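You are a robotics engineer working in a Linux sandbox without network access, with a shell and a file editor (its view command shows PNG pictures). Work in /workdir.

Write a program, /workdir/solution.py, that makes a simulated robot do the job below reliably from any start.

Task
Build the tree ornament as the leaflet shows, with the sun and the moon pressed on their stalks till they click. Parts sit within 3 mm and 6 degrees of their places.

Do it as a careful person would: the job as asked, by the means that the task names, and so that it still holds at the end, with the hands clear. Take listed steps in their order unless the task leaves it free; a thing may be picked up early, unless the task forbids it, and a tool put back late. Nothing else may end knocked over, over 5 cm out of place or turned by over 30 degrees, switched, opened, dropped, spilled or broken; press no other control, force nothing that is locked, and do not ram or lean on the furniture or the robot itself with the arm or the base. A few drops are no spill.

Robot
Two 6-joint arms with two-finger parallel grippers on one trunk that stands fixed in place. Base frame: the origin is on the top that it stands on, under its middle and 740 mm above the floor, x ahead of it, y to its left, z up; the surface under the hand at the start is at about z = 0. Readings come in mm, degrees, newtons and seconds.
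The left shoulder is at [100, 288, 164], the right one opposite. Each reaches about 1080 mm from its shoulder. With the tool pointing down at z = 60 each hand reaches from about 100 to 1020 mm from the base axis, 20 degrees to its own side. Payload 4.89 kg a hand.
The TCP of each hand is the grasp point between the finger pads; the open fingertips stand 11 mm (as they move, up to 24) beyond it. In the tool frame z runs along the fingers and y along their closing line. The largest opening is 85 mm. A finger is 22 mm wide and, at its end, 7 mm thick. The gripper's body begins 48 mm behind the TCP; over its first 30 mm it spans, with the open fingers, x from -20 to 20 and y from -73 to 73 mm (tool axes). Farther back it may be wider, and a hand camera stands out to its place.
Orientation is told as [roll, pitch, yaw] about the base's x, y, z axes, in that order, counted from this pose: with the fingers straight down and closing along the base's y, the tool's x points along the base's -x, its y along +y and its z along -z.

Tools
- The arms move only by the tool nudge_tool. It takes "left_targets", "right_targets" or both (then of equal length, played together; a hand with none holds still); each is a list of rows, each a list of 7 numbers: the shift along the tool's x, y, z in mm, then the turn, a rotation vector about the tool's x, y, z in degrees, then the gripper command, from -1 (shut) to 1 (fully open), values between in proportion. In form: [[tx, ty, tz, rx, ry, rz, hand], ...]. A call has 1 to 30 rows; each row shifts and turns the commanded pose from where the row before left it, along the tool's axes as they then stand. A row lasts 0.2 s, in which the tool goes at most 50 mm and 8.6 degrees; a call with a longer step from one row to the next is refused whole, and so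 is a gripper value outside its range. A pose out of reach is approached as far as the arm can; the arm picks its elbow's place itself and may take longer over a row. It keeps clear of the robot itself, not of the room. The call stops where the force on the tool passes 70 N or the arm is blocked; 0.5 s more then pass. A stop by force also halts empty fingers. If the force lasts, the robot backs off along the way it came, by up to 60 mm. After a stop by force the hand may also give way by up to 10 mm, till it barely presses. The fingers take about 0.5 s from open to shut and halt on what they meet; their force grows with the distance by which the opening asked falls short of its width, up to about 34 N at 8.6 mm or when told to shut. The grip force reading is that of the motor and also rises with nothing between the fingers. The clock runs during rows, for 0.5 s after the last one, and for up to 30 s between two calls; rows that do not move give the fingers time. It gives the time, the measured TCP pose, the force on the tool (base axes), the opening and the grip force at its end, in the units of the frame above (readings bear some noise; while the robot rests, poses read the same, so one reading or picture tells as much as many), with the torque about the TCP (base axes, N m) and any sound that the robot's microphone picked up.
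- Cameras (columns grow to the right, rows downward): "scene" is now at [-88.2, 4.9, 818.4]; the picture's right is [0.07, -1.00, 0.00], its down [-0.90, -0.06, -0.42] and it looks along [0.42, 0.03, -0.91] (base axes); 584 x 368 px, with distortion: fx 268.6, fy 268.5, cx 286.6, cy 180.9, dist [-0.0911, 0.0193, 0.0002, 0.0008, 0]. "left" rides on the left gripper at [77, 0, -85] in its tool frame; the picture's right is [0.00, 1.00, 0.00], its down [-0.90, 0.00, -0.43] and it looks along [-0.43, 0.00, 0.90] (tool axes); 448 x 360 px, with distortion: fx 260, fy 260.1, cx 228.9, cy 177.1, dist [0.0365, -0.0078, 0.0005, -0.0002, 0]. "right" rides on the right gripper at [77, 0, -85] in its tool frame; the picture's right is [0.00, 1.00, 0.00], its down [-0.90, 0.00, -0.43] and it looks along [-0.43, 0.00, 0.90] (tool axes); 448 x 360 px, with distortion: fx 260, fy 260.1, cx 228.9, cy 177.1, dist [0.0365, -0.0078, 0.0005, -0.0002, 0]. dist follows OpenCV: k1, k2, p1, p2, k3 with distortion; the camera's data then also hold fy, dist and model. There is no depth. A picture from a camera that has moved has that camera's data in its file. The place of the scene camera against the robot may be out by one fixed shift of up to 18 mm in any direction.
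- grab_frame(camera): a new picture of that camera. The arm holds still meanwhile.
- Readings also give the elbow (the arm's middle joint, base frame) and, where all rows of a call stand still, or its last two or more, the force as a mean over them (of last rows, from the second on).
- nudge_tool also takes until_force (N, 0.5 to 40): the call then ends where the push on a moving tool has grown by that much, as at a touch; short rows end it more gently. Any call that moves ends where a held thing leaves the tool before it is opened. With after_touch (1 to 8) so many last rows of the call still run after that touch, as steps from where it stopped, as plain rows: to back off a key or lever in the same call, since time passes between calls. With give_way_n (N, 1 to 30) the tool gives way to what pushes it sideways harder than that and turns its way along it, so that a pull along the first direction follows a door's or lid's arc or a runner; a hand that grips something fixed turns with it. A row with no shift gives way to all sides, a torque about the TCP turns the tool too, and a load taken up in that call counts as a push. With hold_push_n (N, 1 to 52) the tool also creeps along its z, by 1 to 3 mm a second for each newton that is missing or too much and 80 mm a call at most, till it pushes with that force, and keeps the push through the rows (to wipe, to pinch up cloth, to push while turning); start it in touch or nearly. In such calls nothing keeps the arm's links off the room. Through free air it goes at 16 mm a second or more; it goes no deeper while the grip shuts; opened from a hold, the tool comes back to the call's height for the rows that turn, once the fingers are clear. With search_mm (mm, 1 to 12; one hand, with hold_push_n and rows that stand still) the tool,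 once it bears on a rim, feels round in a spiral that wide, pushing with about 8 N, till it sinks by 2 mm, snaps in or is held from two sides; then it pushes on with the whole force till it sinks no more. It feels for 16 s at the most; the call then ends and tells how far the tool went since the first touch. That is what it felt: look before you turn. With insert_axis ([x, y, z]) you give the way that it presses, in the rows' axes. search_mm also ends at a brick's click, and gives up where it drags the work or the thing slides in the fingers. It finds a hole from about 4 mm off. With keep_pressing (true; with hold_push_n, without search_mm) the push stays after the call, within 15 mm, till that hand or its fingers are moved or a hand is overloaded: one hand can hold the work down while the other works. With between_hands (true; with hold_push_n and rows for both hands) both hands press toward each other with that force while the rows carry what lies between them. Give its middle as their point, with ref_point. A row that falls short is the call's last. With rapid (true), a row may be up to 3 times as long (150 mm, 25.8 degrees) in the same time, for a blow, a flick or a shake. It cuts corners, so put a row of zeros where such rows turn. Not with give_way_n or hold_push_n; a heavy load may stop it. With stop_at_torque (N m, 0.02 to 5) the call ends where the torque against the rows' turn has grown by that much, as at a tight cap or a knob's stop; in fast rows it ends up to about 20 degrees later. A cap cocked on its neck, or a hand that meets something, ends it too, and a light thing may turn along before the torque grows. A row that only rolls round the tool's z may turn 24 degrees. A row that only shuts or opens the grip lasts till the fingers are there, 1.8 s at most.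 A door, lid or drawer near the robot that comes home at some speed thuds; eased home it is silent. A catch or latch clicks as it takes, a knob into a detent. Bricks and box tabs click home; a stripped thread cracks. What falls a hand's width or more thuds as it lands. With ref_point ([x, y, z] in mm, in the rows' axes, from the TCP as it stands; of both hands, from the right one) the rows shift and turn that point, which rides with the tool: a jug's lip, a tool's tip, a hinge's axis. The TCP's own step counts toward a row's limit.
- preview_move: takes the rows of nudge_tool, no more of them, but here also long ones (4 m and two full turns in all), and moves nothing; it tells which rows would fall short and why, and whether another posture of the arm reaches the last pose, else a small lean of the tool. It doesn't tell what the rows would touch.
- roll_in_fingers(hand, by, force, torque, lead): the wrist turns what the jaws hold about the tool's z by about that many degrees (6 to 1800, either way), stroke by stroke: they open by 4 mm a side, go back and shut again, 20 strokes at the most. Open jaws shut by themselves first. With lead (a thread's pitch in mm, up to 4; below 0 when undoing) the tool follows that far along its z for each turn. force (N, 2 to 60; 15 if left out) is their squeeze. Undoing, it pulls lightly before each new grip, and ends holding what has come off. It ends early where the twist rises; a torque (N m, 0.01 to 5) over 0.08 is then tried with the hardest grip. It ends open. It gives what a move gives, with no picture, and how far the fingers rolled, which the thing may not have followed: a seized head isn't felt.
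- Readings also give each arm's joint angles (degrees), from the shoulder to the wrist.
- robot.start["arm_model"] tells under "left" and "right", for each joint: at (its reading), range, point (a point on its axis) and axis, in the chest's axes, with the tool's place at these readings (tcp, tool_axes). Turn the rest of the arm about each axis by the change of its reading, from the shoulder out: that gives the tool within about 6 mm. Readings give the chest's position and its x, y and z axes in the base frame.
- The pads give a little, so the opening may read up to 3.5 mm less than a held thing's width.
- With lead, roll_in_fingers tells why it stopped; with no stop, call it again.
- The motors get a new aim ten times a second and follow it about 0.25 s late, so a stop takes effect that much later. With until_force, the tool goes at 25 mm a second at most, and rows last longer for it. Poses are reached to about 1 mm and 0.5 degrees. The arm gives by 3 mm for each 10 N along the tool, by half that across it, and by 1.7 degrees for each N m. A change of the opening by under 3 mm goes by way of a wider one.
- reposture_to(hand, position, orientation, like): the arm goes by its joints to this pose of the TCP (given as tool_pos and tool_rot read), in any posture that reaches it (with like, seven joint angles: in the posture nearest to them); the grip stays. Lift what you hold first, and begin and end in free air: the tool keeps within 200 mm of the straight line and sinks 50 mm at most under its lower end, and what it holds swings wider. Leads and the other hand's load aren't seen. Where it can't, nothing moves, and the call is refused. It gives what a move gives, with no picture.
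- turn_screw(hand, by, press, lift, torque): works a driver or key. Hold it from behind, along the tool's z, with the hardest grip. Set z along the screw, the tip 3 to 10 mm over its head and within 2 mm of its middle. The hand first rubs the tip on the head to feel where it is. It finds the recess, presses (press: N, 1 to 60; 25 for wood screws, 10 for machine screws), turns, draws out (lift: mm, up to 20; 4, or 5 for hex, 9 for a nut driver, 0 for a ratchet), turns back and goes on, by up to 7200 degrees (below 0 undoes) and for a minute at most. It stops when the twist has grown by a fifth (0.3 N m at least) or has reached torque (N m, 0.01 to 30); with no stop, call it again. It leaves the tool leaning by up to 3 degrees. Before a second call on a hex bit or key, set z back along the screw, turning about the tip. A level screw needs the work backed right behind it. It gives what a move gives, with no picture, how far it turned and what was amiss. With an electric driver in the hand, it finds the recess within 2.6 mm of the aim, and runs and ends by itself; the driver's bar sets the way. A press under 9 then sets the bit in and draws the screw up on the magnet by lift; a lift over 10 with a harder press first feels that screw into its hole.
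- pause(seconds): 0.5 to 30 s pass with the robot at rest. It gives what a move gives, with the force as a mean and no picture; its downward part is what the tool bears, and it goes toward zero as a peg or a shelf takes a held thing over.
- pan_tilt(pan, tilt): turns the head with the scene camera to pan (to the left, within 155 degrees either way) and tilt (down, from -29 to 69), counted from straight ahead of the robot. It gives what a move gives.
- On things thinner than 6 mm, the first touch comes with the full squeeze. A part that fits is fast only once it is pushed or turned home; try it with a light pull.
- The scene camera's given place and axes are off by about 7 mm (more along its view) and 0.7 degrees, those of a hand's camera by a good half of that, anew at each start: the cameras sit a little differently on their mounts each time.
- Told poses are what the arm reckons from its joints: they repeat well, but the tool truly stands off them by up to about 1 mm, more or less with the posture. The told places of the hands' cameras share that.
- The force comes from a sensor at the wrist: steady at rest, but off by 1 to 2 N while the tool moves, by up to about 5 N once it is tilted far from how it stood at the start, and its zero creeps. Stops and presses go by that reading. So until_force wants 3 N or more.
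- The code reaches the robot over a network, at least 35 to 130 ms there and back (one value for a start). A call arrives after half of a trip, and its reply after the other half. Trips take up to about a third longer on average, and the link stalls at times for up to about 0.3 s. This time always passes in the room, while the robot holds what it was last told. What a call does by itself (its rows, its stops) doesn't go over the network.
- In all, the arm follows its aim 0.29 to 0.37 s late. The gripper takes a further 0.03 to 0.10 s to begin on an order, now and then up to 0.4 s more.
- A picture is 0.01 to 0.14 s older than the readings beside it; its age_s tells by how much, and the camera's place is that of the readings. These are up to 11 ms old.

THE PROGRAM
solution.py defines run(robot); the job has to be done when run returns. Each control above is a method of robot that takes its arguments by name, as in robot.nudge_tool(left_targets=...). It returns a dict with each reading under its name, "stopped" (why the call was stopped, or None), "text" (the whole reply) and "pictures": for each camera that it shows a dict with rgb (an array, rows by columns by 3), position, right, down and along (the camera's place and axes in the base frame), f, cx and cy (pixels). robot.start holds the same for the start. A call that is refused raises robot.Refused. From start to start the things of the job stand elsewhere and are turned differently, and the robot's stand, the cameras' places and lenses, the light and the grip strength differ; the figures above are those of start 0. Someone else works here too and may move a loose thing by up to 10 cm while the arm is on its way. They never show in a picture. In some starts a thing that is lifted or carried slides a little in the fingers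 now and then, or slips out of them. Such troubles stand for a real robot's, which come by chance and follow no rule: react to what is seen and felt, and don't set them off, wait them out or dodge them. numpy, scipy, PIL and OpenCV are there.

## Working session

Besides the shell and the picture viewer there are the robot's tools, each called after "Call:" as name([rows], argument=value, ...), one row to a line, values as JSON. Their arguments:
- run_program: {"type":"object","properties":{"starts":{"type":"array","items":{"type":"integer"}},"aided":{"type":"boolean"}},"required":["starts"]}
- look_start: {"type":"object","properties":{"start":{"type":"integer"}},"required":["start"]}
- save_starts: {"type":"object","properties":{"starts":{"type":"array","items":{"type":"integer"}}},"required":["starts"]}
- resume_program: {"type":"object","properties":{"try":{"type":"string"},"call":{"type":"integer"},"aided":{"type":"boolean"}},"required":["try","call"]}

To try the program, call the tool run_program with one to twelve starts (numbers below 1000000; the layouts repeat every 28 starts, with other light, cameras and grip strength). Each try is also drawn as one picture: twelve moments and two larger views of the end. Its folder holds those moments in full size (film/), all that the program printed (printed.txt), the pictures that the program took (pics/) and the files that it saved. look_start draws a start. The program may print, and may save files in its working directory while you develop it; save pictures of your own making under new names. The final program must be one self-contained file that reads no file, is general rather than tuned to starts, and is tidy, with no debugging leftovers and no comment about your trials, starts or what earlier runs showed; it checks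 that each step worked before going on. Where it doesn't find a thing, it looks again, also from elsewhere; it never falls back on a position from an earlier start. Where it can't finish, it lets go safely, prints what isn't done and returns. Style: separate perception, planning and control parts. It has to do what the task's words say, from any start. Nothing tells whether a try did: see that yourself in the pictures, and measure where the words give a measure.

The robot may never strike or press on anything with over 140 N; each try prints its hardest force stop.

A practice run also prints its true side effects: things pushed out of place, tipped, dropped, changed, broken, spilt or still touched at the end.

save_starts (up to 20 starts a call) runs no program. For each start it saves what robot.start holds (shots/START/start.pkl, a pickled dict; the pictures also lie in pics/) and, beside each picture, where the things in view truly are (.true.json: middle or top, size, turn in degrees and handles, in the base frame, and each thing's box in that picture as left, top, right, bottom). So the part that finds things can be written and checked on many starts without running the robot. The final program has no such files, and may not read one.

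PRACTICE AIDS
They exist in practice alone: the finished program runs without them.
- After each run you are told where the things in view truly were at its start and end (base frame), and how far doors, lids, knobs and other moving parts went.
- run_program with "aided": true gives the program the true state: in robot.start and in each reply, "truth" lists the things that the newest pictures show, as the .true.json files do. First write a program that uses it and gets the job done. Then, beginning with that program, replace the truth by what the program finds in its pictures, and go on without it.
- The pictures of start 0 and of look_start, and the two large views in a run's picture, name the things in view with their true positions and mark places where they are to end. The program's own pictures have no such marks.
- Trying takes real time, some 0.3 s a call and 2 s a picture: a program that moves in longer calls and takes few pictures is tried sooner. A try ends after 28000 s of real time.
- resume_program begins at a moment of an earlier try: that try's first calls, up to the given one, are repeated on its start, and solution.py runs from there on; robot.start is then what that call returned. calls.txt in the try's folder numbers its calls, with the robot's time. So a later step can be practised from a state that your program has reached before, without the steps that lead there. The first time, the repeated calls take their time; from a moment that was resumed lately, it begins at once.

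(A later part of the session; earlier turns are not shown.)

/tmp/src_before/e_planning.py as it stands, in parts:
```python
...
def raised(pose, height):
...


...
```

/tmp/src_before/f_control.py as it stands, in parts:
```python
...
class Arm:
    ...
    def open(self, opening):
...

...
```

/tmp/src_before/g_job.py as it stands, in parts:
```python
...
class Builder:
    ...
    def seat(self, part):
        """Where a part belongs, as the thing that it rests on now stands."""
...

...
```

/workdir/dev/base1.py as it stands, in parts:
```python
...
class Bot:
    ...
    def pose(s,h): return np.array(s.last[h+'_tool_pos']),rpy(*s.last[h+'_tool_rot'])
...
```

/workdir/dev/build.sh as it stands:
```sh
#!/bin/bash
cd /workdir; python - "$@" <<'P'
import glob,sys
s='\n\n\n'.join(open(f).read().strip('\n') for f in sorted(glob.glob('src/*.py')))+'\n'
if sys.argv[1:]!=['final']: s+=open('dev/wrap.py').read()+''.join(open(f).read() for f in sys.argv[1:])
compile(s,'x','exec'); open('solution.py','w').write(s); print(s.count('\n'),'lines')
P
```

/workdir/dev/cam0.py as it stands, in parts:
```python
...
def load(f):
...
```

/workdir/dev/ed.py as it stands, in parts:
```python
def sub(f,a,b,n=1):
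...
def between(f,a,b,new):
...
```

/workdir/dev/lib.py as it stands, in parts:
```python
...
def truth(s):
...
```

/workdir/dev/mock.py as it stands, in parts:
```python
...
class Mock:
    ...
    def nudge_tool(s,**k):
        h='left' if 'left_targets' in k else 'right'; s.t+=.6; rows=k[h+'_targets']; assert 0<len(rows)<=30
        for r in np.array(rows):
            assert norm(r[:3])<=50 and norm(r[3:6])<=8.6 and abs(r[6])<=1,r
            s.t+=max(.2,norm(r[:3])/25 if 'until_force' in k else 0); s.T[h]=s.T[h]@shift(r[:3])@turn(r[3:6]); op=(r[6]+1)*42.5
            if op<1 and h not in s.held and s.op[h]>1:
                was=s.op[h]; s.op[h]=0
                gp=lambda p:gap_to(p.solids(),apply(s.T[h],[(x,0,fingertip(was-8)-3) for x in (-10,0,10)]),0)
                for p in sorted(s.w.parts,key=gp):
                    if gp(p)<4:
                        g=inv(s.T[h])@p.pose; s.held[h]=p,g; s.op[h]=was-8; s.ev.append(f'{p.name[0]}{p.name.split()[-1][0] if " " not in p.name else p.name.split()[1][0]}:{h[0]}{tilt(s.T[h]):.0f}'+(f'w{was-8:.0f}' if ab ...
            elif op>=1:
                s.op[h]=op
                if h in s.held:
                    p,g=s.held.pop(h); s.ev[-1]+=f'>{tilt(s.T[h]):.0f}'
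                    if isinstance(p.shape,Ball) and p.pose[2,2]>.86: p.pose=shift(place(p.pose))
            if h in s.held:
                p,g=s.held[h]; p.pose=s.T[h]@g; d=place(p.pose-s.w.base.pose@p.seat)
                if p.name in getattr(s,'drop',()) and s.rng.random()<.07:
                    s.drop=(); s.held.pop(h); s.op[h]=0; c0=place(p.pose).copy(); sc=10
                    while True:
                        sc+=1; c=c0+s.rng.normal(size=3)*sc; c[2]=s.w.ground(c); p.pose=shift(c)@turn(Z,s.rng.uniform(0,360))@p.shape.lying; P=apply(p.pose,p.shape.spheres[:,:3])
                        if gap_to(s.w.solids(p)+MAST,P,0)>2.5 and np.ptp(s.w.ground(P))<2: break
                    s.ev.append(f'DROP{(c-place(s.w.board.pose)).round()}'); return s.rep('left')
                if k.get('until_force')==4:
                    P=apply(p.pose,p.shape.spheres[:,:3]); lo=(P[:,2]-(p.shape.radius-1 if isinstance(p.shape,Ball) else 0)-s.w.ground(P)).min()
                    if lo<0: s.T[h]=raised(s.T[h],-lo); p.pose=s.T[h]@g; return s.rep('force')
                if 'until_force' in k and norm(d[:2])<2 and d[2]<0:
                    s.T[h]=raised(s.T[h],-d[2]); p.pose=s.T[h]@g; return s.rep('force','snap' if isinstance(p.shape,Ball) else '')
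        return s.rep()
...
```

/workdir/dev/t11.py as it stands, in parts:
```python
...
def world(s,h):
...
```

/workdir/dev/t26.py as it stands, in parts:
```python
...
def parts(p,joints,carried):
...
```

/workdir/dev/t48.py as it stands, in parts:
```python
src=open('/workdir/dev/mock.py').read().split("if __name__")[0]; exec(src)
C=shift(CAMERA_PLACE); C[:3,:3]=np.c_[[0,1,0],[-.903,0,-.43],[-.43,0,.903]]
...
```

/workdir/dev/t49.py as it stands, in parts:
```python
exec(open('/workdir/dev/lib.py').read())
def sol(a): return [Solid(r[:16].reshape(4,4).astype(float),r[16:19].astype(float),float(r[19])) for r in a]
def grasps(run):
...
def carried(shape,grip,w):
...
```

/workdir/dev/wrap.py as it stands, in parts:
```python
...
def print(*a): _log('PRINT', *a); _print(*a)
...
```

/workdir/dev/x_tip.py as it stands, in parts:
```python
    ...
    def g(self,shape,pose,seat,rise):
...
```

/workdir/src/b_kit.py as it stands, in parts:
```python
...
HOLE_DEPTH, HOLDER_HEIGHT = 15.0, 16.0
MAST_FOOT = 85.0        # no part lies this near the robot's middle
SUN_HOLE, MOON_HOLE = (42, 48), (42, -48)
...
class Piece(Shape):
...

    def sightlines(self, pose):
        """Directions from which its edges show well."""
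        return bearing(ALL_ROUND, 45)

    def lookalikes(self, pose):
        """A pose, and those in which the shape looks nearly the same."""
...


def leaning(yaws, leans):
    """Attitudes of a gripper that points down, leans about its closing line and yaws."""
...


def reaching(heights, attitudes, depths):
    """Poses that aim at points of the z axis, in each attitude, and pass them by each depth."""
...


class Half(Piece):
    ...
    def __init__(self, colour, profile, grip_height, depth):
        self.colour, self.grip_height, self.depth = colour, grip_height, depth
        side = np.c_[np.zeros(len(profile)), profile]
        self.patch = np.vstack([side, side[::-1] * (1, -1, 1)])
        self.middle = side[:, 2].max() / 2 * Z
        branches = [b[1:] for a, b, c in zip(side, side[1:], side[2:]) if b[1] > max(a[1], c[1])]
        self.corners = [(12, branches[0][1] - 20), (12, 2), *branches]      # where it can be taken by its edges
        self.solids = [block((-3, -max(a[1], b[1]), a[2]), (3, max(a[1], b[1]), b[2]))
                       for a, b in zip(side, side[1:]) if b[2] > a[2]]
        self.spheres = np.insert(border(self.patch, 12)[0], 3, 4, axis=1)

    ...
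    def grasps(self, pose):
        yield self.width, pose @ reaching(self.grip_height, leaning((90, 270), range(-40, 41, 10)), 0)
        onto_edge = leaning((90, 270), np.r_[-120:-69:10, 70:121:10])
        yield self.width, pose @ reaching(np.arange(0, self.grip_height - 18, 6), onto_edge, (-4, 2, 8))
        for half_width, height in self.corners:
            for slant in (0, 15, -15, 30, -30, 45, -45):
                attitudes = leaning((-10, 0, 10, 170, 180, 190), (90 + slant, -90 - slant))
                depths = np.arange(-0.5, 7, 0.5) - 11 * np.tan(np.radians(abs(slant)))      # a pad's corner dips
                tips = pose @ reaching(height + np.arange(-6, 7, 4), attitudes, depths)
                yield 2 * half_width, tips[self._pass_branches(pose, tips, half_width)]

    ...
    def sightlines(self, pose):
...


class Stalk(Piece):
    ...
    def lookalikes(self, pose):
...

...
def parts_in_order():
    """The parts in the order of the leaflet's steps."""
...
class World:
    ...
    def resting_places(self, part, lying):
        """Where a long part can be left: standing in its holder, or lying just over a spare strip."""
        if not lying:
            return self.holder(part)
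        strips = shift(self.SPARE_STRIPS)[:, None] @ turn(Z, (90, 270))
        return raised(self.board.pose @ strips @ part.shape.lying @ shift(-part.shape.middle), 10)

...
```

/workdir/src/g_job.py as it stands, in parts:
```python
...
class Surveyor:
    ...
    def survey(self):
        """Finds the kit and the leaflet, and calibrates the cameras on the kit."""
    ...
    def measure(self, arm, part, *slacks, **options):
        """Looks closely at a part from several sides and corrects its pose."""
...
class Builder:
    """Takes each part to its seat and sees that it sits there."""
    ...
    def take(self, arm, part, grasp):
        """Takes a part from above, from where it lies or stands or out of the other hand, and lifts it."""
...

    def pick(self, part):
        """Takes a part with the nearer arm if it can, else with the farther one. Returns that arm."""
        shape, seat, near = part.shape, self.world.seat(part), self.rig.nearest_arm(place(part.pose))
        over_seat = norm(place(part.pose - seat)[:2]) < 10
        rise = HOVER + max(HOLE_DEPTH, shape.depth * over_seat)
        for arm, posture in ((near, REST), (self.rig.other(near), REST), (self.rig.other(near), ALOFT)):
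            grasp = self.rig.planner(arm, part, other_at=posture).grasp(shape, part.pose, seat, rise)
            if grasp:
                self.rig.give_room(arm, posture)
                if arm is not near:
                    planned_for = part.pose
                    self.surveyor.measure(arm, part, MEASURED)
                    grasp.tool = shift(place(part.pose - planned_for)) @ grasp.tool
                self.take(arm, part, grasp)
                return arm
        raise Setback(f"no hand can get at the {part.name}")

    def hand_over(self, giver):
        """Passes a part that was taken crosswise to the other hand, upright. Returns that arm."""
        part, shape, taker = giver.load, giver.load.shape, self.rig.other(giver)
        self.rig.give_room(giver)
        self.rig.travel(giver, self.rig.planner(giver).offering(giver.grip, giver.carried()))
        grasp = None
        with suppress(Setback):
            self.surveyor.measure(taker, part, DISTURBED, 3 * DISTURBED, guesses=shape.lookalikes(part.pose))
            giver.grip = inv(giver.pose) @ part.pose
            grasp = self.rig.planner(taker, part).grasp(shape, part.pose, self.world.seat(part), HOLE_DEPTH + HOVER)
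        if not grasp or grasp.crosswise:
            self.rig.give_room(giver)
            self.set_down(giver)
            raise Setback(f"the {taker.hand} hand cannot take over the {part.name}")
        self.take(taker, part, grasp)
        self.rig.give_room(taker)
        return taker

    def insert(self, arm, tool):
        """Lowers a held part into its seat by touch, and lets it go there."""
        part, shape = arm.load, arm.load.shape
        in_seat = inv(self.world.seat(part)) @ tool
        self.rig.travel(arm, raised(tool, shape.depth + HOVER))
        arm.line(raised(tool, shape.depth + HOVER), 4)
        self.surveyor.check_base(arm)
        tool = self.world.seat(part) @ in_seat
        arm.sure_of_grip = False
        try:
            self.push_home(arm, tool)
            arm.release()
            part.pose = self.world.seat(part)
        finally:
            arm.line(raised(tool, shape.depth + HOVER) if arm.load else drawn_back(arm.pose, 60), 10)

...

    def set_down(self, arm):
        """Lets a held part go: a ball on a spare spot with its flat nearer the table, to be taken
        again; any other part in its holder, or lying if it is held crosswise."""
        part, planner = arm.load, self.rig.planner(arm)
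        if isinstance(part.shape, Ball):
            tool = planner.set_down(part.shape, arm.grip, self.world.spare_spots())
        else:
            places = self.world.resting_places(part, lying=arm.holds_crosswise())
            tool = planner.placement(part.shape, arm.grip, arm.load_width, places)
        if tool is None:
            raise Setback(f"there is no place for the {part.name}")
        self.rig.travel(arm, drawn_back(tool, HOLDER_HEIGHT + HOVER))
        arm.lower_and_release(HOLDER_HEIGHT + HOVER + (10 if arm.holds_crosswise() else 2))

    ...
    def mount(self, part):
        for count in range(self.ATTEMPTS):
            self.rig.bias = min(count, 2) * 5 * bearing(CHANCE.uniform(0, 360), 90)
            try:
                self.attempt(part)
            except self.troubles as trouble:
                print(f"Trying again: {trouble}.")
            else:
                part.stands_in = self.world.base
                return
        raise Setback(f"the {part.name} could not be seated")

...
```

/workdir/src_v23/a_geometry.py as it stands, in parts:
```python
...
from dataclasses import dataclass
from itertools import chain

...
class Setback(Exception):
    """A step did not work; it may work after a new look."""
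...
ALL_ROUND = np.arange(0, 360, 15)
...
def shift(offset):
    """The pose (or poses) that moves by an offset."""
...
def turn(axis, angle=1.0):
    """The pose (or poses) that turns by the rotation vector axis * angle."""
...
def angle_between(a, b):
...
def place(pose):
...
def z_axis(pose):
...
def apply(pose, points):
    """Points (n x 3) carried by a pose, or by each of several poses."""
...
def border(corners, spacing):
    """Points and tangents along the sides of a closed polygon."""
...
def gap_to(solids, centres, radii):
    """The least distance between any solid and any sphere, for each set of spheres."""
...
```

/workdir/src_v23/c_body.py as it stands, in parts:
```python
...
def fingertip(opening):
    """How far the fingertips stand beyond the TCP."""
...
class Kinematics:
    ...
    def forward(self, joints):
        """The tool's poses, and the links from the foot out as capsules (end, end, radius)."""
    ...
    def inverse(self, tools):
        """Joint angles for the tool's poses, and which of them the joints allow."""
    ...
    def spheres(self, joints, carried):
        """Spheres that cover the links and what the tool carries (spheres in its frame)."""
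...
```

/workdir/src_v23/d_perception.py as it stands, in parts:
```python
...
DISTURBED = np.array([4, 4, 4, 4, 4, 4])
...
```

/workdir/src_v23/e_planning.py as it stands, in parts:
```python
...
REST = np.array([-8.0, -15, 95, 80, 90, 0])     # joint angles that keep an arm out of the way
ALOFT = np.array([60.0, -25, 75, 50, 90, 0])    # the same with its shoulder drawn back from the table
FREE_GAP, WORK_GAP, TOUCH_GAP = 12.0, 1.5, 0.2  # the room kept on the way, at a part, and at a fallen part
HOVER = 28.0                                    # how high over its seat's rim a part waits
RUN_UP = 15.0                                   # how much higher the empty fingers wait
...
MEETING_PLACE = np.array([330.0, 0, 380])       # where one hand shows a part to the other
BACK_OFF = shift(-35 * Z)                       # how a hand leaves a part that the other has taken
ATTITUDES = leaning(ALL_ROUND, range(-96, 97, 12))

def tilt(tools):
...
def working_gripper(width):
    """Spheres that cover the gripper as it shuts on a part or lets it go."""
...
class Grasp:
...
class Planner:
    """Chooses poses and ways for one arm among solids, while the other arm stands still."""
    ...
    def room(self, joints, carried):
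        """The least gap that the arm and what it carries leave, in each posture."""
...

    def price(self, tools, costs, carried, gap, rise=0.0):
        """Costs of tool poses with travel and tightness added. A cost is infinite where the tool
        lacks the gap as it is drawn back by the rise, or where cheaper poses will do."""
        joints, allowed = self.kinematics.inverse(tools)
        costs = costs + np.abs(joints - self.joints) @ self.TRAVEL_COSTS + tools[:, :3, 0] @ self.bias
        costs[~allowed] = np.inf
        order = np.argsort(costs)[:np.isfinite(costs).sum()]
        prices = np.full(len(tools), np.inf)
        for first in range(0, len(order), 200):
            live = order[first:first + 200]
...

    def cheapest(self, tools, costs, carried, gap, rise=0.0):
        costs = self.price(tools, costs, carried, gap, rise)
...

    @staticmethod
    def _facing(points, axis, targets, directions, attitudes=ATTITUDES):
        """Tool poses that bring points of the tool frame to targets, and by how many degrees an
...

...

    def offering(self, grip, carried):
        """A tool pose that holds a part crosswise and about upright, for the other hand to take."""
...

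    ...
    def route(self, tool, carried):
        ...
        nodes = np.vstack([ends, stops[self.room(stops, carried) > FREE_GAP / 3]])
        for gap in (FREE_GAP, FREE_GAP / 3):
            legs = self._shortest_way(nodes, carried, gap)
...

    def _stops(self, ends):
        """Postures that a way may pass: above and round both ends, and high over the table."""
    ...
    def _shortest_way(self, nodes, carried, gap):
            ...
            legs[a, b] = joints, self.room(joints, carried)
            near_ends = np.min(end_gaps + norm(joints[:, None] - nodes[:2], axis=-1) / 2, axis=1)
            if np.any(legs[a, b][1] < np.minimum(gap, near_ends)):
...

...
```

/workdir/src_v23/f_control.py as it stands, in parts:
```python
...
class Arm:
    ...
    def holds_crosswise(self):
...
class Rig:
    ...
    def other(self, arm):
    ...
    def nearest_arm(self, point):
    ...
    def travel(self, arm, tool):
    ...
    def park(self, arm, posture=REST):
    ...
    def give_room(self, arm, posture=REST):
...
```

```bash
cd /workdir && python - <<'P'
import sys; sys.path.insert(0,'/workdir/dev')
from ed import *
s=open('src/b_kit.py').read()
a=s.index("        for half_width, height in self.corners:"); b=s.index("    def sightlines(self, pose):\n        directions = super().sightlines(pose)\n        return directions[np.abs(directions @ pose[:3, 0])")
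s=s[:a]+'''        kinds = product(self.corners, (0, 15, -15, 30, -30, 45, -45))
        for (half_width, height), slant in sorted(kinds, key=lambda kind: kind[0][1] + abs(kind[1])):
            attitudes = leaning((-10, 0, 10, 170, 180, 190), (90 + slant, -90 - slant))
            depths = np.arange(0, 9, 0.5) - PAD * np.tan(np.radians(abs(slant)))        # a pad's corner dips
            tips = pose @ reaching(height + np.arange(-18, 19, 3), attitudes, depths)
            yield 2 * half_width, self._pinching_edges(pose, tips, half_width)

    def _pinching_edges(self, pose, tips, half_width):
        """The fingertip poses whose pads lie well on both edges where the plate is that wide, and
        pass all wider places as they come from above."""
        rim = np.vstack([self.patch, border(self.patch, 3)[0]])
        rim = np.vstack([rim + x * X for x in (-3, 0, 3)])

        def cover(points, half_pad, lead):
            x, _, z = np.moveaxis(apply(inv(tips), points), -1, 0)
            return np.any((np.abs(x) < half_pad) & (z < lead), axis=1)

        for side in (-1, 1):
            tips = tips[cover(apply(pose, rim[np.abs(side * rim[:, 1] - half_width) < 0.1]), PAD - 4, -2)]
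        wider = apply(pose, rim[np.abs(rim[:, 1]) > half_width + 2])
        return tips[~cover(np.vstack([wider, wider - 10 * Z]), PAD + 2.5, 2)]

'''+s[b:]
s=s.replace("self.corners = [(12, branches[0][1] - 20), (12, 2), *branches]      # where it can be taken by its edges","self.corners = [(12, 6), *branches]     # where it can be taken by its edges")
s=s.replace("MAST_FOOT = 85.0 ","PAD = 11.0              # half the width of a finger\nMAST_FOOT = 85.0 ")
open('src/b_kit.py','w').write(s)
sub('a_geometry.py','from itertools import chain','from itertools import chain, islice, product')

between('e_planning.py','    def cheapest(','    @staticmethod\n    def _facing','''    def ranked(self, tools, costs, carried, gap, rise=0.0):
        """The cheapest of the tool poses that have room, in order."""
        costs = self.price(tools, costs, carried, gap, rise)
        return tools[np.argsort(costs)[:min(20, np.isfinite(costs).sum())]]

    def cheapest(self, *choice):
        for tool in self.ranked(*choice):
            return tool
        raise Setback("there is no room for the hand")

''')
P
cat dev/ed.py; sed -n 72,90p src/e_planning.py
```

```text
def sub(f,a,b,n=1):
    p='/workdir/src/'+f; s=open(p).read()
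    assert s.count(a)>=1,('missing',f,a[:60]); assert n==0 or s.count(a)==n,('count',s.count(a),a[:60])
    open(p,'w').write(s.replace(a,b))
def between(f,a,b,new):
    p='/workdir/src/'+f; s=open(p).read(); i=s.index(a); j=s.index(b,i+1) if b else len(s)
    open(p,'w').write(s[:i]+new+s[j:])
        for first in range(0, len(order), 200):
            live = order[first:first + 200]
            least = np.full(len(live), np.inf)
            for height in np.linspace(0, rise, 1 + int(np.ceil(rise / 14))):
                joints, allowed = self.kinematics.inverse(drawn_back(tools[live], height))
                least = np.minimum(least, self.room(joints, carried) * allowed)
                live, least = live[least >= gap], least[least >= gap]
            prices[live] = costs[live] + 30 * gap / least
            if np.isfinite(prices).sum() >= 10:
                break
        return prices

    def ranked(self, tools, costs, carried, gap, rise=0.0):
        """The cheapest of the tool poses that have room, in order."""
        costs = self.price(tools, costs, carried, gap, rise)
        return tools[np.argsort(costs)[:min(20, np.isfinite(costs).sum())]]

    def cheapest(self, *choice):
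        for tool in self.ranked(*choice):
```

```bash
cd /workdir && python - <<'P'
import sys; sys.path.insert(0,'/workdir/dev')
from ed import *
f='e_planning.py'
between(f,'    def price(','        joints, allowed = self.kinematics.inverse(tools)\n        costs =','''    def ranked(self, tools, costs, carried, gap, rise=0.0):
        """The cheapest few tool poses, in order, that keep the gap as they are drawn back by the
        rise. Travel and tightness add to the costs."""
''')
between(f,'        return prices\n','    def cheapest(','''        return tools[np.argsort(prices)[:min(20, np.isfinite(prices).sum())]]

''')
between(f,'    def offering(','    def set_down(','''    def offerings(self, grip, carried):
        """Tool poses, the best first, that hold a part crosswise and about upright for the other hand."""
        places = MEETING_PLACE + np.array([(0, 0, -110), (-40, 0, -50), (0, 0, 10)])
        uprights = shift(places)[:, None, None] @ turn(Z, ALL_ROUND)[:, None]
        tools = np.reshape(uprights @ inv(grip) @ turn(Z, (0, -12, 12)), (-1, 4, 4))
        costs = angle_between(z_axis(tools), X + self.kinematics.side * Y) + angle_between(z_axis(tools @ grip), Z)
        can_back_off = self.kinematics.inverse(tools @ BACK_OFF)[1]
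        return self.ranked(tools, np.where(can_back_off, costs, np.inf), carried, FREE_GAP)

    def placement(self, shape, grip, width, seats):
        """The best tool pose that holds a part in a seat (or in one of several), or None."""
        tools = np.reshape(seats[..., None, :, :] @ turn(Z, shape.turns) @ inv(grip), (-1, 4, 4))
        costs = np.where(tilt(tools) < 45, tilt(tools), np.inf)
        return next(iter(self.ranked(tools, costs, working_gripper(width), WORK_GAP, shape.depth + HOVER)), None)

    def _rise(self, shape, pose):
        """How far a part has to be lifted to come well clear of what it stands in or leans on."""
        heights = np.arange(HOLE_DEPTH, 150, 2)
        centres, radii = apply(raised(pose, heights[:, None] + 6), shape.spheres[:, :3]), shape.spheres[:, 3]
        return HOVER + heights[np.argmax(gap_to(self.solids, centres, radii) > 0)]

    def grasp(self, shape, pose, seat, kinds=None):
        """The best way to take a part, of its first kinds or of all, or None. One that can also seat it wins."""
        rise = self._rise(shape, pose)
        for kind, (width, tips) in enumerate(islice(shape.grasps(pose), kinds)):
            tools = tips[(tilt(tips) < 70) & (np.abs(tips[:, 2, 1]) < 0.65)] @ shift(-fingertip(width) * Z)
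            aside, _, beyond = apply(inv(tools) @ pose, [shape.middle])[:, 0].T
            costs = angle_between(z_axis(tools), -z_axis(pose)) + 0.3 * tilt(tools) + 2 * beyond + np.abs(aside)
            tools = self.ranked(tools, costs, working_gripper(width), TOUCH_GAP if kind else WORK_GAP, rise + RUN_UP)
            if len(tools):
                seating = (tool for tool in tools if self.placement(shape, inv(tool) @ pose, width, seat) is not None)
                return Grasp(next(seating, tools[0]), width, rise, crosswise=kind > 0)
        return None

''')
f='g_job.py'
sub(f,'''        over_seat = norm(place(part.pose - seat)[:2]) < 10
        rise = HOVER + max(HOLE_DEPTH, shape.depth * over_seat)
''','')
sub(f,'.grasp(shape, part.pose, seat, rise)','.grasp(shape, part.pose, seat)')
between(f,'    def hand_over(','    def insert(','''    def hand_over(self, giver):
        """Passes a part that was taken crosswise to the other hand, upright. Returns that arm."""
        part, shape, taker = giver.load, giver.load.shape, self.rig.other(giver)

        def takeover(offer):
            planner = self.rig.planner(taker, part, other_at=giver.kinematics.inverse(offer)[0])
            return planner.grasp(shape, offer @ giver.grip, self.world.seat(part), kinds=1)

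        self.rig.give_room(giver)
        grasp = None
        for offer in filter(takeover, self.rig.planner(giver).offerings(giver.grip, giver.carried())):
            self.rig.travel(giver, offer)
            with suppress(Setback):
                self.surveyor.measure(taker, part, DISTURBED, 3 * DISTURBED, guesses=shape.lookalikes(part.pose))
                giver.grip = inv(giver.pose) @ part.pose
                grasp = takeover(giver.pose)
            break
        if not grasp:
            self.rig.give_room(giver)
            self.set_down(giver)
            raise Setback(f"the {taker.hand} hand cannot take over the {part.name}")
        self.take(taker, part, grasp)
        self.rig.give_room(taker)
        return taker

''')
P
cat > dev/t50.py <<'P'
exec(open('/workdir/dev/t49.py').read().split("if __name__")[0])
out=[]
for d in sorted(glob.glob('/workdir/runs/026_*')):
    L=open(d+'/log.txt').read().split('\n'); G=list(grasps(os.path.basename(d)))
    for l in L:
        if ' DROP ' in l:
            k0=int(l.split()[0]); name=' '.join(l.split()[3:6]); g=next(g for g in G if g[0]>k0); part=next(p for p in parts_in_order() if p.name==name)
            rel=inv(g[4]@inv(part.seat))@g[3]; out.append((name,rel)); print(d[-3:],name[:5],(place(rel)-place(part.holder)).round(),z_axis(rel),rel[2,1].round(2))
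pickle.dump(out,open('/workdir/dev/tips.pkl','wb'))
P
OMP_NUM_THREADS=1 python dev/t50.py
```

```text
108 teal  [ 7. -2. 15.] [1.   0.02 0.01] -0.0
108 left  [-2.  1. 12.] [ 0.87 -0.01  0.49] -0.01
108 right [46. -3. 21.] [-0.99  0.11  0.  ] -0.01
111 teal  [-25.   5.  11.] [-0.95 -0.1  -0.28] -0.03
111 left  [-2.  0. 11.] [ 0.86 -0.14  0.49] -0.08
111 right [-5. -1. 13.] [-0.99 -0.16  0.  ] -0.0
113 teal  [ 3. -0. 12.] [ 0.01 -0.    1.  ] 0.0
113 left  [-9.  0. 15.] [-1.   -0.08  0.01] 0.01
113 right [18.  2.  6.] [ 0.99 -0.   -0.16] 0.01
115 teal  [ 8. -1. 13.] [1.   0.01 0.01] 0.01
115 left  [-3.  4. 12.] [ 0.88 -0.01  0.48] -0.14
115 right [ 1. 12. 20.] [-0.06  0.99 -0.14] -0.09
116 teal  [-24.   5.  12.] [-0.96 -0.02 -0.29] -0.01
116 left  [-5.  2. 14.] [ 0.89 -0.45  0.01] -0.0
116 right [-8.  6. 20.] [-1.    0.04  0.01] -0.01
118 teal  [-30.  -3.   8.] [-0.96  0.11 -0.26] 0.04
118 left  [-11.   1.  13.] [-0.99 -0.1  -0.  ] -0.0
118 right [-3. -1. 13.] [0.97 0.1  0.24] 0.06
t82 teal  [-30.  -3.  10.] [-0.97  0.06 -0.26] -0.02
t82 left  [-9.  1. 16.] [-0.99  0.11 -0.  ] 0.0
t82 right [-9.  1. 16.] [-1.   -0.06 -0.  ] 0.0
t83 teal  [-27.  -0.  12.] [-0.96 -0.   -0.28] 0.0
t83 left  [ 1.  0. 14.] [ 0.83 -0.07  0.55] 0.04
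t83 right [-40. -70.   3.] [ 0.36 -0.93  0.  ] 0.0
```

```bash
cd /workdir && python - <<'P'
import sys; sys.path.insert(0,'/workdir/dev')
from ed import *
sub('g_job.py','''        grasp = None
        for offer in filter(takeover, self.rig.planner(giver).offerings(giver.grip, giver.carried())):
''','''        offers = self.rig.planner(giver).offerings(giver.grip, giver.carried())
        offer, grasp = next(filter(takeover, offers), None), None
        if offer is not None:
''')
sub('g_job.py','''                grasp = takeover(giver.pose)
            break
''','''                grasp = takeover(giver.pose)
''')
P
cat > dev/mtip.py <<'P'
exec(open('/workdir/dev/mock.py').read().split("if __name__")[0].replace("for x in (-10,0,10)]),0)","for x in (-10,0,10)]+[(x,0,fingertip(was-8)-8) for x in (-10,0,10)]),0)"))
import builtins
TIPS=pickle.load(open('/workdir/dev/tips.pkl','rb')); boards={}
for n in range(28): boards.setdefault(tuple(truth(n)['B'][:2].round(-1)),n)
half=int(sys.argv[1]); sel=list(map(int,sys.argv[2:])) or range(len(TIPS))
for B,n in sorted(boards.items())[half::2]:
    res=[]
    for i in sel:
        name,rel=TIPS[i]; R=Mock(n); t0=time.time(); out=[]
        print=lambda *a: out.append(' '.join(map(str,a)).replace('Trying again: ','').replace('the ','').replace(name,'')+('@'+'.'.join(f.name for f in traceback.extract_tb(sys.exc_info()[2])[2:]) if 'there is no' in a[0] else ''))
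        b=Builder(R); b.surveyor.survey(); Builder.ATTEMPTS=4; k=[p.name for p in R.w.parts].index(name)
        for a in b.rig.arms: b.rig.park(a)
        for w in (R.w,b.world):
            for p in w.parts[:k]: p.pose=w.base.pose@p.seat; p.stands_in=w.base; p.clicked=True
            w.parts[k].pose=w.board.pose@rel; w.parts[k].stands_in=None
        try: b.mount(b.world.parts[k]); ok=''
        except Setback: ok='FAIL'
        except Exception: ok=' '.join(traceback.format_exc().split())[-220:]
        res.append(f"\n  {i}:{ok} {' '.join(e[3:] for e in R.ev)} {' '.join(dict.fromkeys(out))}\n" if ok or out else f"{i}:{R.ev[0][3:] if R.ev else ''}")
    builtins.print(np.array(B),*res,flush=True)
P
cat > dev/mtip.sh <<'P'
#!/bin/bash
export OMP_NUM_THREADS=1 OPENBLAS_NUM_THREADS=1
python dev/mtip.py 0 "$@" > /tmp/a.txt 2>&1 & python dev/mtip.py 1 "$@" > /tmp/b.txt 2>&1; wait; cat /tmp/a.txt /tmp/b.txt | grep -v '^ *$' | cut -c1-260
P
chmod +x dev/mtip.sh; time dev/mtip.sh 0 1 3 4 5 7 8 11 13 17 18 23
```

```text
[240. -30.] 0:r10w56 
  1: r1w66>30 r0w24 l12>90>0 left hand cannot take over .
 3:r11w24 
  4: r5w66>30 r0w24 l12>90>0 left hand cannot take over .
 5:r0w66 7:r9w66 8:r9w66 11:r10w24 13:r0w66 17:r15w66 
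  18:FAIL l15w24 there is no clear way for arm.@hand_over.give_room.park.travel.route
 23:r0w24
[280. -80.] 0:r10w47 
  1: r1w66>30 r0w24 l2>90>10 left hand cannot take over .
  3:FAIL r30w24 there is no place for .@hand_over.set_down
  4: r5w66>30 l0w24 r20>90>20 left hand cannot take over .
 5:r0w66 7:r9w66 8:r9w66 11:r10w24 
  13:FAIL r0w66 there is no clear way for arm.@hand_over.travel.route
 17:r15w66 
  18:FAIL l17w24 there is no clear way for arm.@hand_over.give_room.park.travel.route
 23:r0w24
[280.  20.] 0:r0w56 1:r15w66 3:r20w24 4:r30w66 5:r0w66 7:r1w66 8:r9w66 11:r10w24 13:r0w66 17:r14w66 18:r17w24 23:r0w24
[340. -30.] 0:r0w56 1:r17w66 3:r11w24 4:r15w66 5:r0w66 7:r1w66 8:r9w66 11:r10w24 13:r0w66 17:r15w66 18:r9w24 23:r0w24
[240.  20.] 0:r0w56 1:r17w66 3:r20w24 4:r15w66 5:r0w66 7:r1w66 8:r9w66 11:r10w24 13:r0w66 17:r14w66 18:r17w24 23:r0w24
[280. -30.] 0:r10w56 1:r17w66 3:r11w24 4:r15w66 5:r0w66 7:r1w66 8:r9w66 11:r10w24 13:r0w66 17:r14w66 18:r9w24 23:r0w24
[340. -80.] 0:r0w56 1:r17w66 3:r14w24 4:r15w66 5:r0w66 7:r1w66 8:r9w66 11:r10w24 13:r0w66 17:r15w66 18:r17w24 23:r0w24
real	5m25.930s
user	8m55.836s
sys	0m1.982s
```

```bash
cd /workdir && cat > dev/t51.py <<'P'
src=open('/workdir/dev/mtip.py').read()
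hook='''
_route=Planner.route
def route(self,tool,carried):
    try: return _route(self,tool,carried)
    except Setback:
        ends=np.vstack([self.joints,self.kinematics.inverse(tool)[0]]); st=self._stops(ends)
        builtins.print('ends',ends.round(),self.room(ends,carried),place(self.kinematics.forward(ends)[0])); builtins.print(np.c_[st,self.room(st,carried)].round()); sys.exit()
Planner.route=route
'''
exec(src.replace("half=int","%s\nhalf=int"%hook).replace("sorted(boards.items())[half::2]","[sorted(boards.items())[half]]"))
P
OMP_NUM_THREADS=1 python dev/t51.py 2 13
```

```text
ends [[ -3. -25. 151. 127.  90.  24.]
 [ 13.  14.  85.   9.  32. 168.]] [  0.83 104.1 ] [[ 306.61 -298.24   77.13]
 [ 336.33   -6.33  414.  ]]
[[ -3. -29. 147. 119.  90.  24.   1.]
 [ 13.  14.  81.   5.  32. 168. 104.]
 [ -3. -33. 143. 110.  90.  24.   6.]
 [ 13.  13.  76.  -1.  32. 168. 104.]
 [ -3. -36. 135.  99.  90.  24.  52.]
 [ 13.  14.  66. -10.  32. 168. 104.]
 [ -3. -36. 125.  88.  90.  24.  98.]
 [ -3. -34. 109.  75.  90.  24.  98.]
 [ -2. -16. 133. 117.  90.  25.  -3.]
 [ 11.  26.  57.  -7.  34. 168.  32.]
 [ 15. -18. 134. 116.  90.  42.  10.]
 [ 21.  24.  60.  -6.  24. 168.  71.]
 [ 13. -40. 144. 104.  90.  40.  19.]
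 [ 22.   9.  80.  -1.  23. 168. 104.]
 [-25. -59. 147.  88.  90.   2. -10.]
 [  8.   1.  89.  -0.  37. 168. 104.]
 [-22. -33. 141. 109.  90.   5.  44.]
 [  3.  12.  76.  -2.  42. 168. 104.]
 [ -3. -15.  95.  80.  90.  24.  98.]
 [ -3. -15.  95.  80.  90. 168.  98.]
 [ 13. -15.  95.  80.  90.  24.  98.]
 [ 13. -15.  95.  80.  90. 168.  98.]
 [ 15. -15.  95.  80.  90.  24.  98.]
 [ 15. -15.  95.  80.  90. 168.  98.]
 [ -3.  -1.  81.  80.  90.  24.  71.]
 [ -3.  -1.  81.  80.  90. 168.  54.]
 [ 13.  -1.  81.  80.  90.  24.  98.]
 [ 13.  -1.  81.  80.  90. 168.  98.]
 [ -3. -42. 122.  80.  90.  24.  98.]
 [ -3. -42. 122.  80.  90. 168.  74.]
 [ 13. -42. 122.  80.  90.  24.  98.]
 [ 13. -42. 122.  80.  90. 168.  74.]
 [ -3. -20. 123. 103.  90.  24.  76.]
 [ 13.  -0.  90.  45.  61. 168. 104.]]
```

```bash
cd /workdir && python - <<'P'
import sys; sys.path.insert(0,'/workdir/dev')
from ed import *
f='e_planning.py'
sub(f,"for gap in (FREE_GAP, FREE_GAP / 3):","for gap in (FREE_GAP, FREE_GAP / 3, WORK_GAP):")
sub(f,"near_ends = np.min(end_gaps + norm(joints[:, None] - nodes[:2], axis=-1) / 2, axis=1)","near_ends = np.min(end_gaps + gap * norm(joints[:, None] - nodes[:2], axis=-1) / 24, axis=1)")
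sub(f,"np.where(tilt(tools) < 45, tilt(tools), np.inf)","np.where(tilt(tools) < 47, tilt(tools), np.inf)")
sub('g_job.py','''        self.rig.give_room(giver)
        offers =''','''        offers =''')
P
time dev/mtip.sh 3 13 15 18 21 6 10 20
```

```text
[240. -30.] 3:r11w24 13:r0w66 15:l15w24 18:l15w24 
  21: r30w24>46 r10w24 l10>90>10 left hand cannot take over .
 6:r10>10 
  10: r1w66 l20>60>20 there is no place for .@hand_over.set_down
 20:r0w66
[280. -80.] 
  3: r30w24>46 r10w24 l12>90>0 left hand cannot take over .
 13:r0w66 15:l17w24 18:l17w24 21:l17w24 6:r10>10 
  10: r1w66 l20>60>20 there is no place for .@hand_over.set_down
 20:r0w66
[280.  20.] 3:r20w24 13:r0w66 15:r17w24 18:r17w24 21:r19w24 6:r1>0 10:r16w66 20:r0w66
[340. -30.] 3:r11w24 13:r0w66 15:r7w24 18:r9w24 21:r10w24 6:r1>0 10:r16w66 20:r0w66
[240.  20.] 3:r20w24 13:r0w66 15:r17w24 18:r17w24 21:r19w24 6:r1>0 
  10: r1w66 l20>60>20 there is no place for .@hand_over.set_down
 20:r0w66
[280. -30.] 3:r11w24 13:r0w66 15:r16w24 18:r9w24 21:r10w24 6:r1>0 
  10: r1w66 l20>60>20 there is no place for .@hand_over.set_down
 20:r0w66
[340. -80.] 3:r14w24 13:r0w66 15:r16w24 18:r17w24 21:r16w24 6:r1>0 
  10: r1w66 l20>60>20 there is no place for .@hand_over.set_down
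 20:r0w66
real	3m3.357s
user	5m7.880s
sys	0m0.744s
```

```bash
cd /workdir && python - <<'P'
import sys; sys.path.insert(0,'/workdir/dev')
from ed import *
sub('b_kit.py',"depths = np.arange(0, 9, 0.5)","depths = np.arange(0, 7, 0.5)")
sub('b_kit.py',"shift(-part.shape.middle), 10)","shift(-part.shape.middle), 15)")
sub('g_job.py',"(10 if arm.holds_crosswise() else 2)","(15 if arm.holds_crosswise() else 2)")
between('g_job.py','    def pick(','            if grasp:','''    def pick(self, part):
        """Takes a part with the nearer arm, unless the farther one has a better grasp. Returns that arm."""
        shape, seat, near = part.shape, self.world.seat(part), self.rig.nearest_arm(place(part.pose))
        far = self.rig.other(near)
        for kinds, (arm, posture) in product(GRASP_GRADES, ((near, REST), (far, REST), (far, ALOFT))):
            grasp = self.rig.planner(arm, part, other_at=posture).grasp(shape, part.pose, seat, kinds)
''')
sub('g_job.py',"self.world.seat(part), kinds=1)","self.world.seat(part), GRASP_GRADES[0])")
sub('e_planning.py','''    def grasp(self, shape, pose, seat, kinds=None):
        """The best way to take a part, of its first kinds or of all, or None. One that can also seat it wins."""
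        rise = self._rise(shape, pose)
        for kind, (width, tips) in enumerate(islice(shape.grasps(pose), kinds)):''','''    def grasp(self, shape, pose, seat, kinds):
        """The best grasp on a part within a range of kinds, or None. One that can also seat it comes first."""
        rise = self._rise(shape, pose)
        for kind, (width, tips) in islice(enumerate(shape.grasps(pose)), *kinds):''')
sub('e_planning.py','ATTITUDES = leaning','GRASP_GRADES = (0, 1), (1, 8), (8, None)        # ranges of kinds: upright, crosswise, awkward\nATTITUDES = leaning')
P
time dev/mtip.sh 1 3 4 21 10 9 14
```

```text
[240. -30.] 1:l30w66 3:r11w24 4:l30w66 21:l17w24 10:l16w66 9:r10w56 14:r0w24
[280. -80.] 1:l15w66 3:l20w24 4:l15w66 21:l17w24 10:l16w66 
  9: l15w56 r28>75>40 r10>10  has to be taken another way.
 14:r0w24
[280.  20.] 1:r15w66 3:r20w24 4:r30w66 21:r19w24 10:r16w66 9:r1w56 14:r0w24
[340. -30.] 1:r15w66 3:r11w24 4:r15w66 21:r10w24 10:r16w66 9:r1w56 14:r0w24
[240.  20.] 
  1: l15w66>15 l0w24 r12>90>0 right hand cannot take over .
 3:r20w24 4:r15w66 21:r19w24 
  10: l16w66 r28>75>40 r0>0  has to be taken another way.
 9:r1w56 14:r0w24
[280. -30.] 1:l30w66 3:r11w24 4:r15w66 21:r10w24 10:l16w66 9:r10w56 14:r0w24
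[340. -80.] 1:l30w66 3:l20w24 4:r15w66 21:l17w24 10:l16w66 9:r1w56 14:r0w24
real	2m43.581s
user	4m40.610s
sys	0m0.794s
```

```bash
cd /workdir && dev/build.sh dev/x_tip.py
```

```text
1778 lines
```

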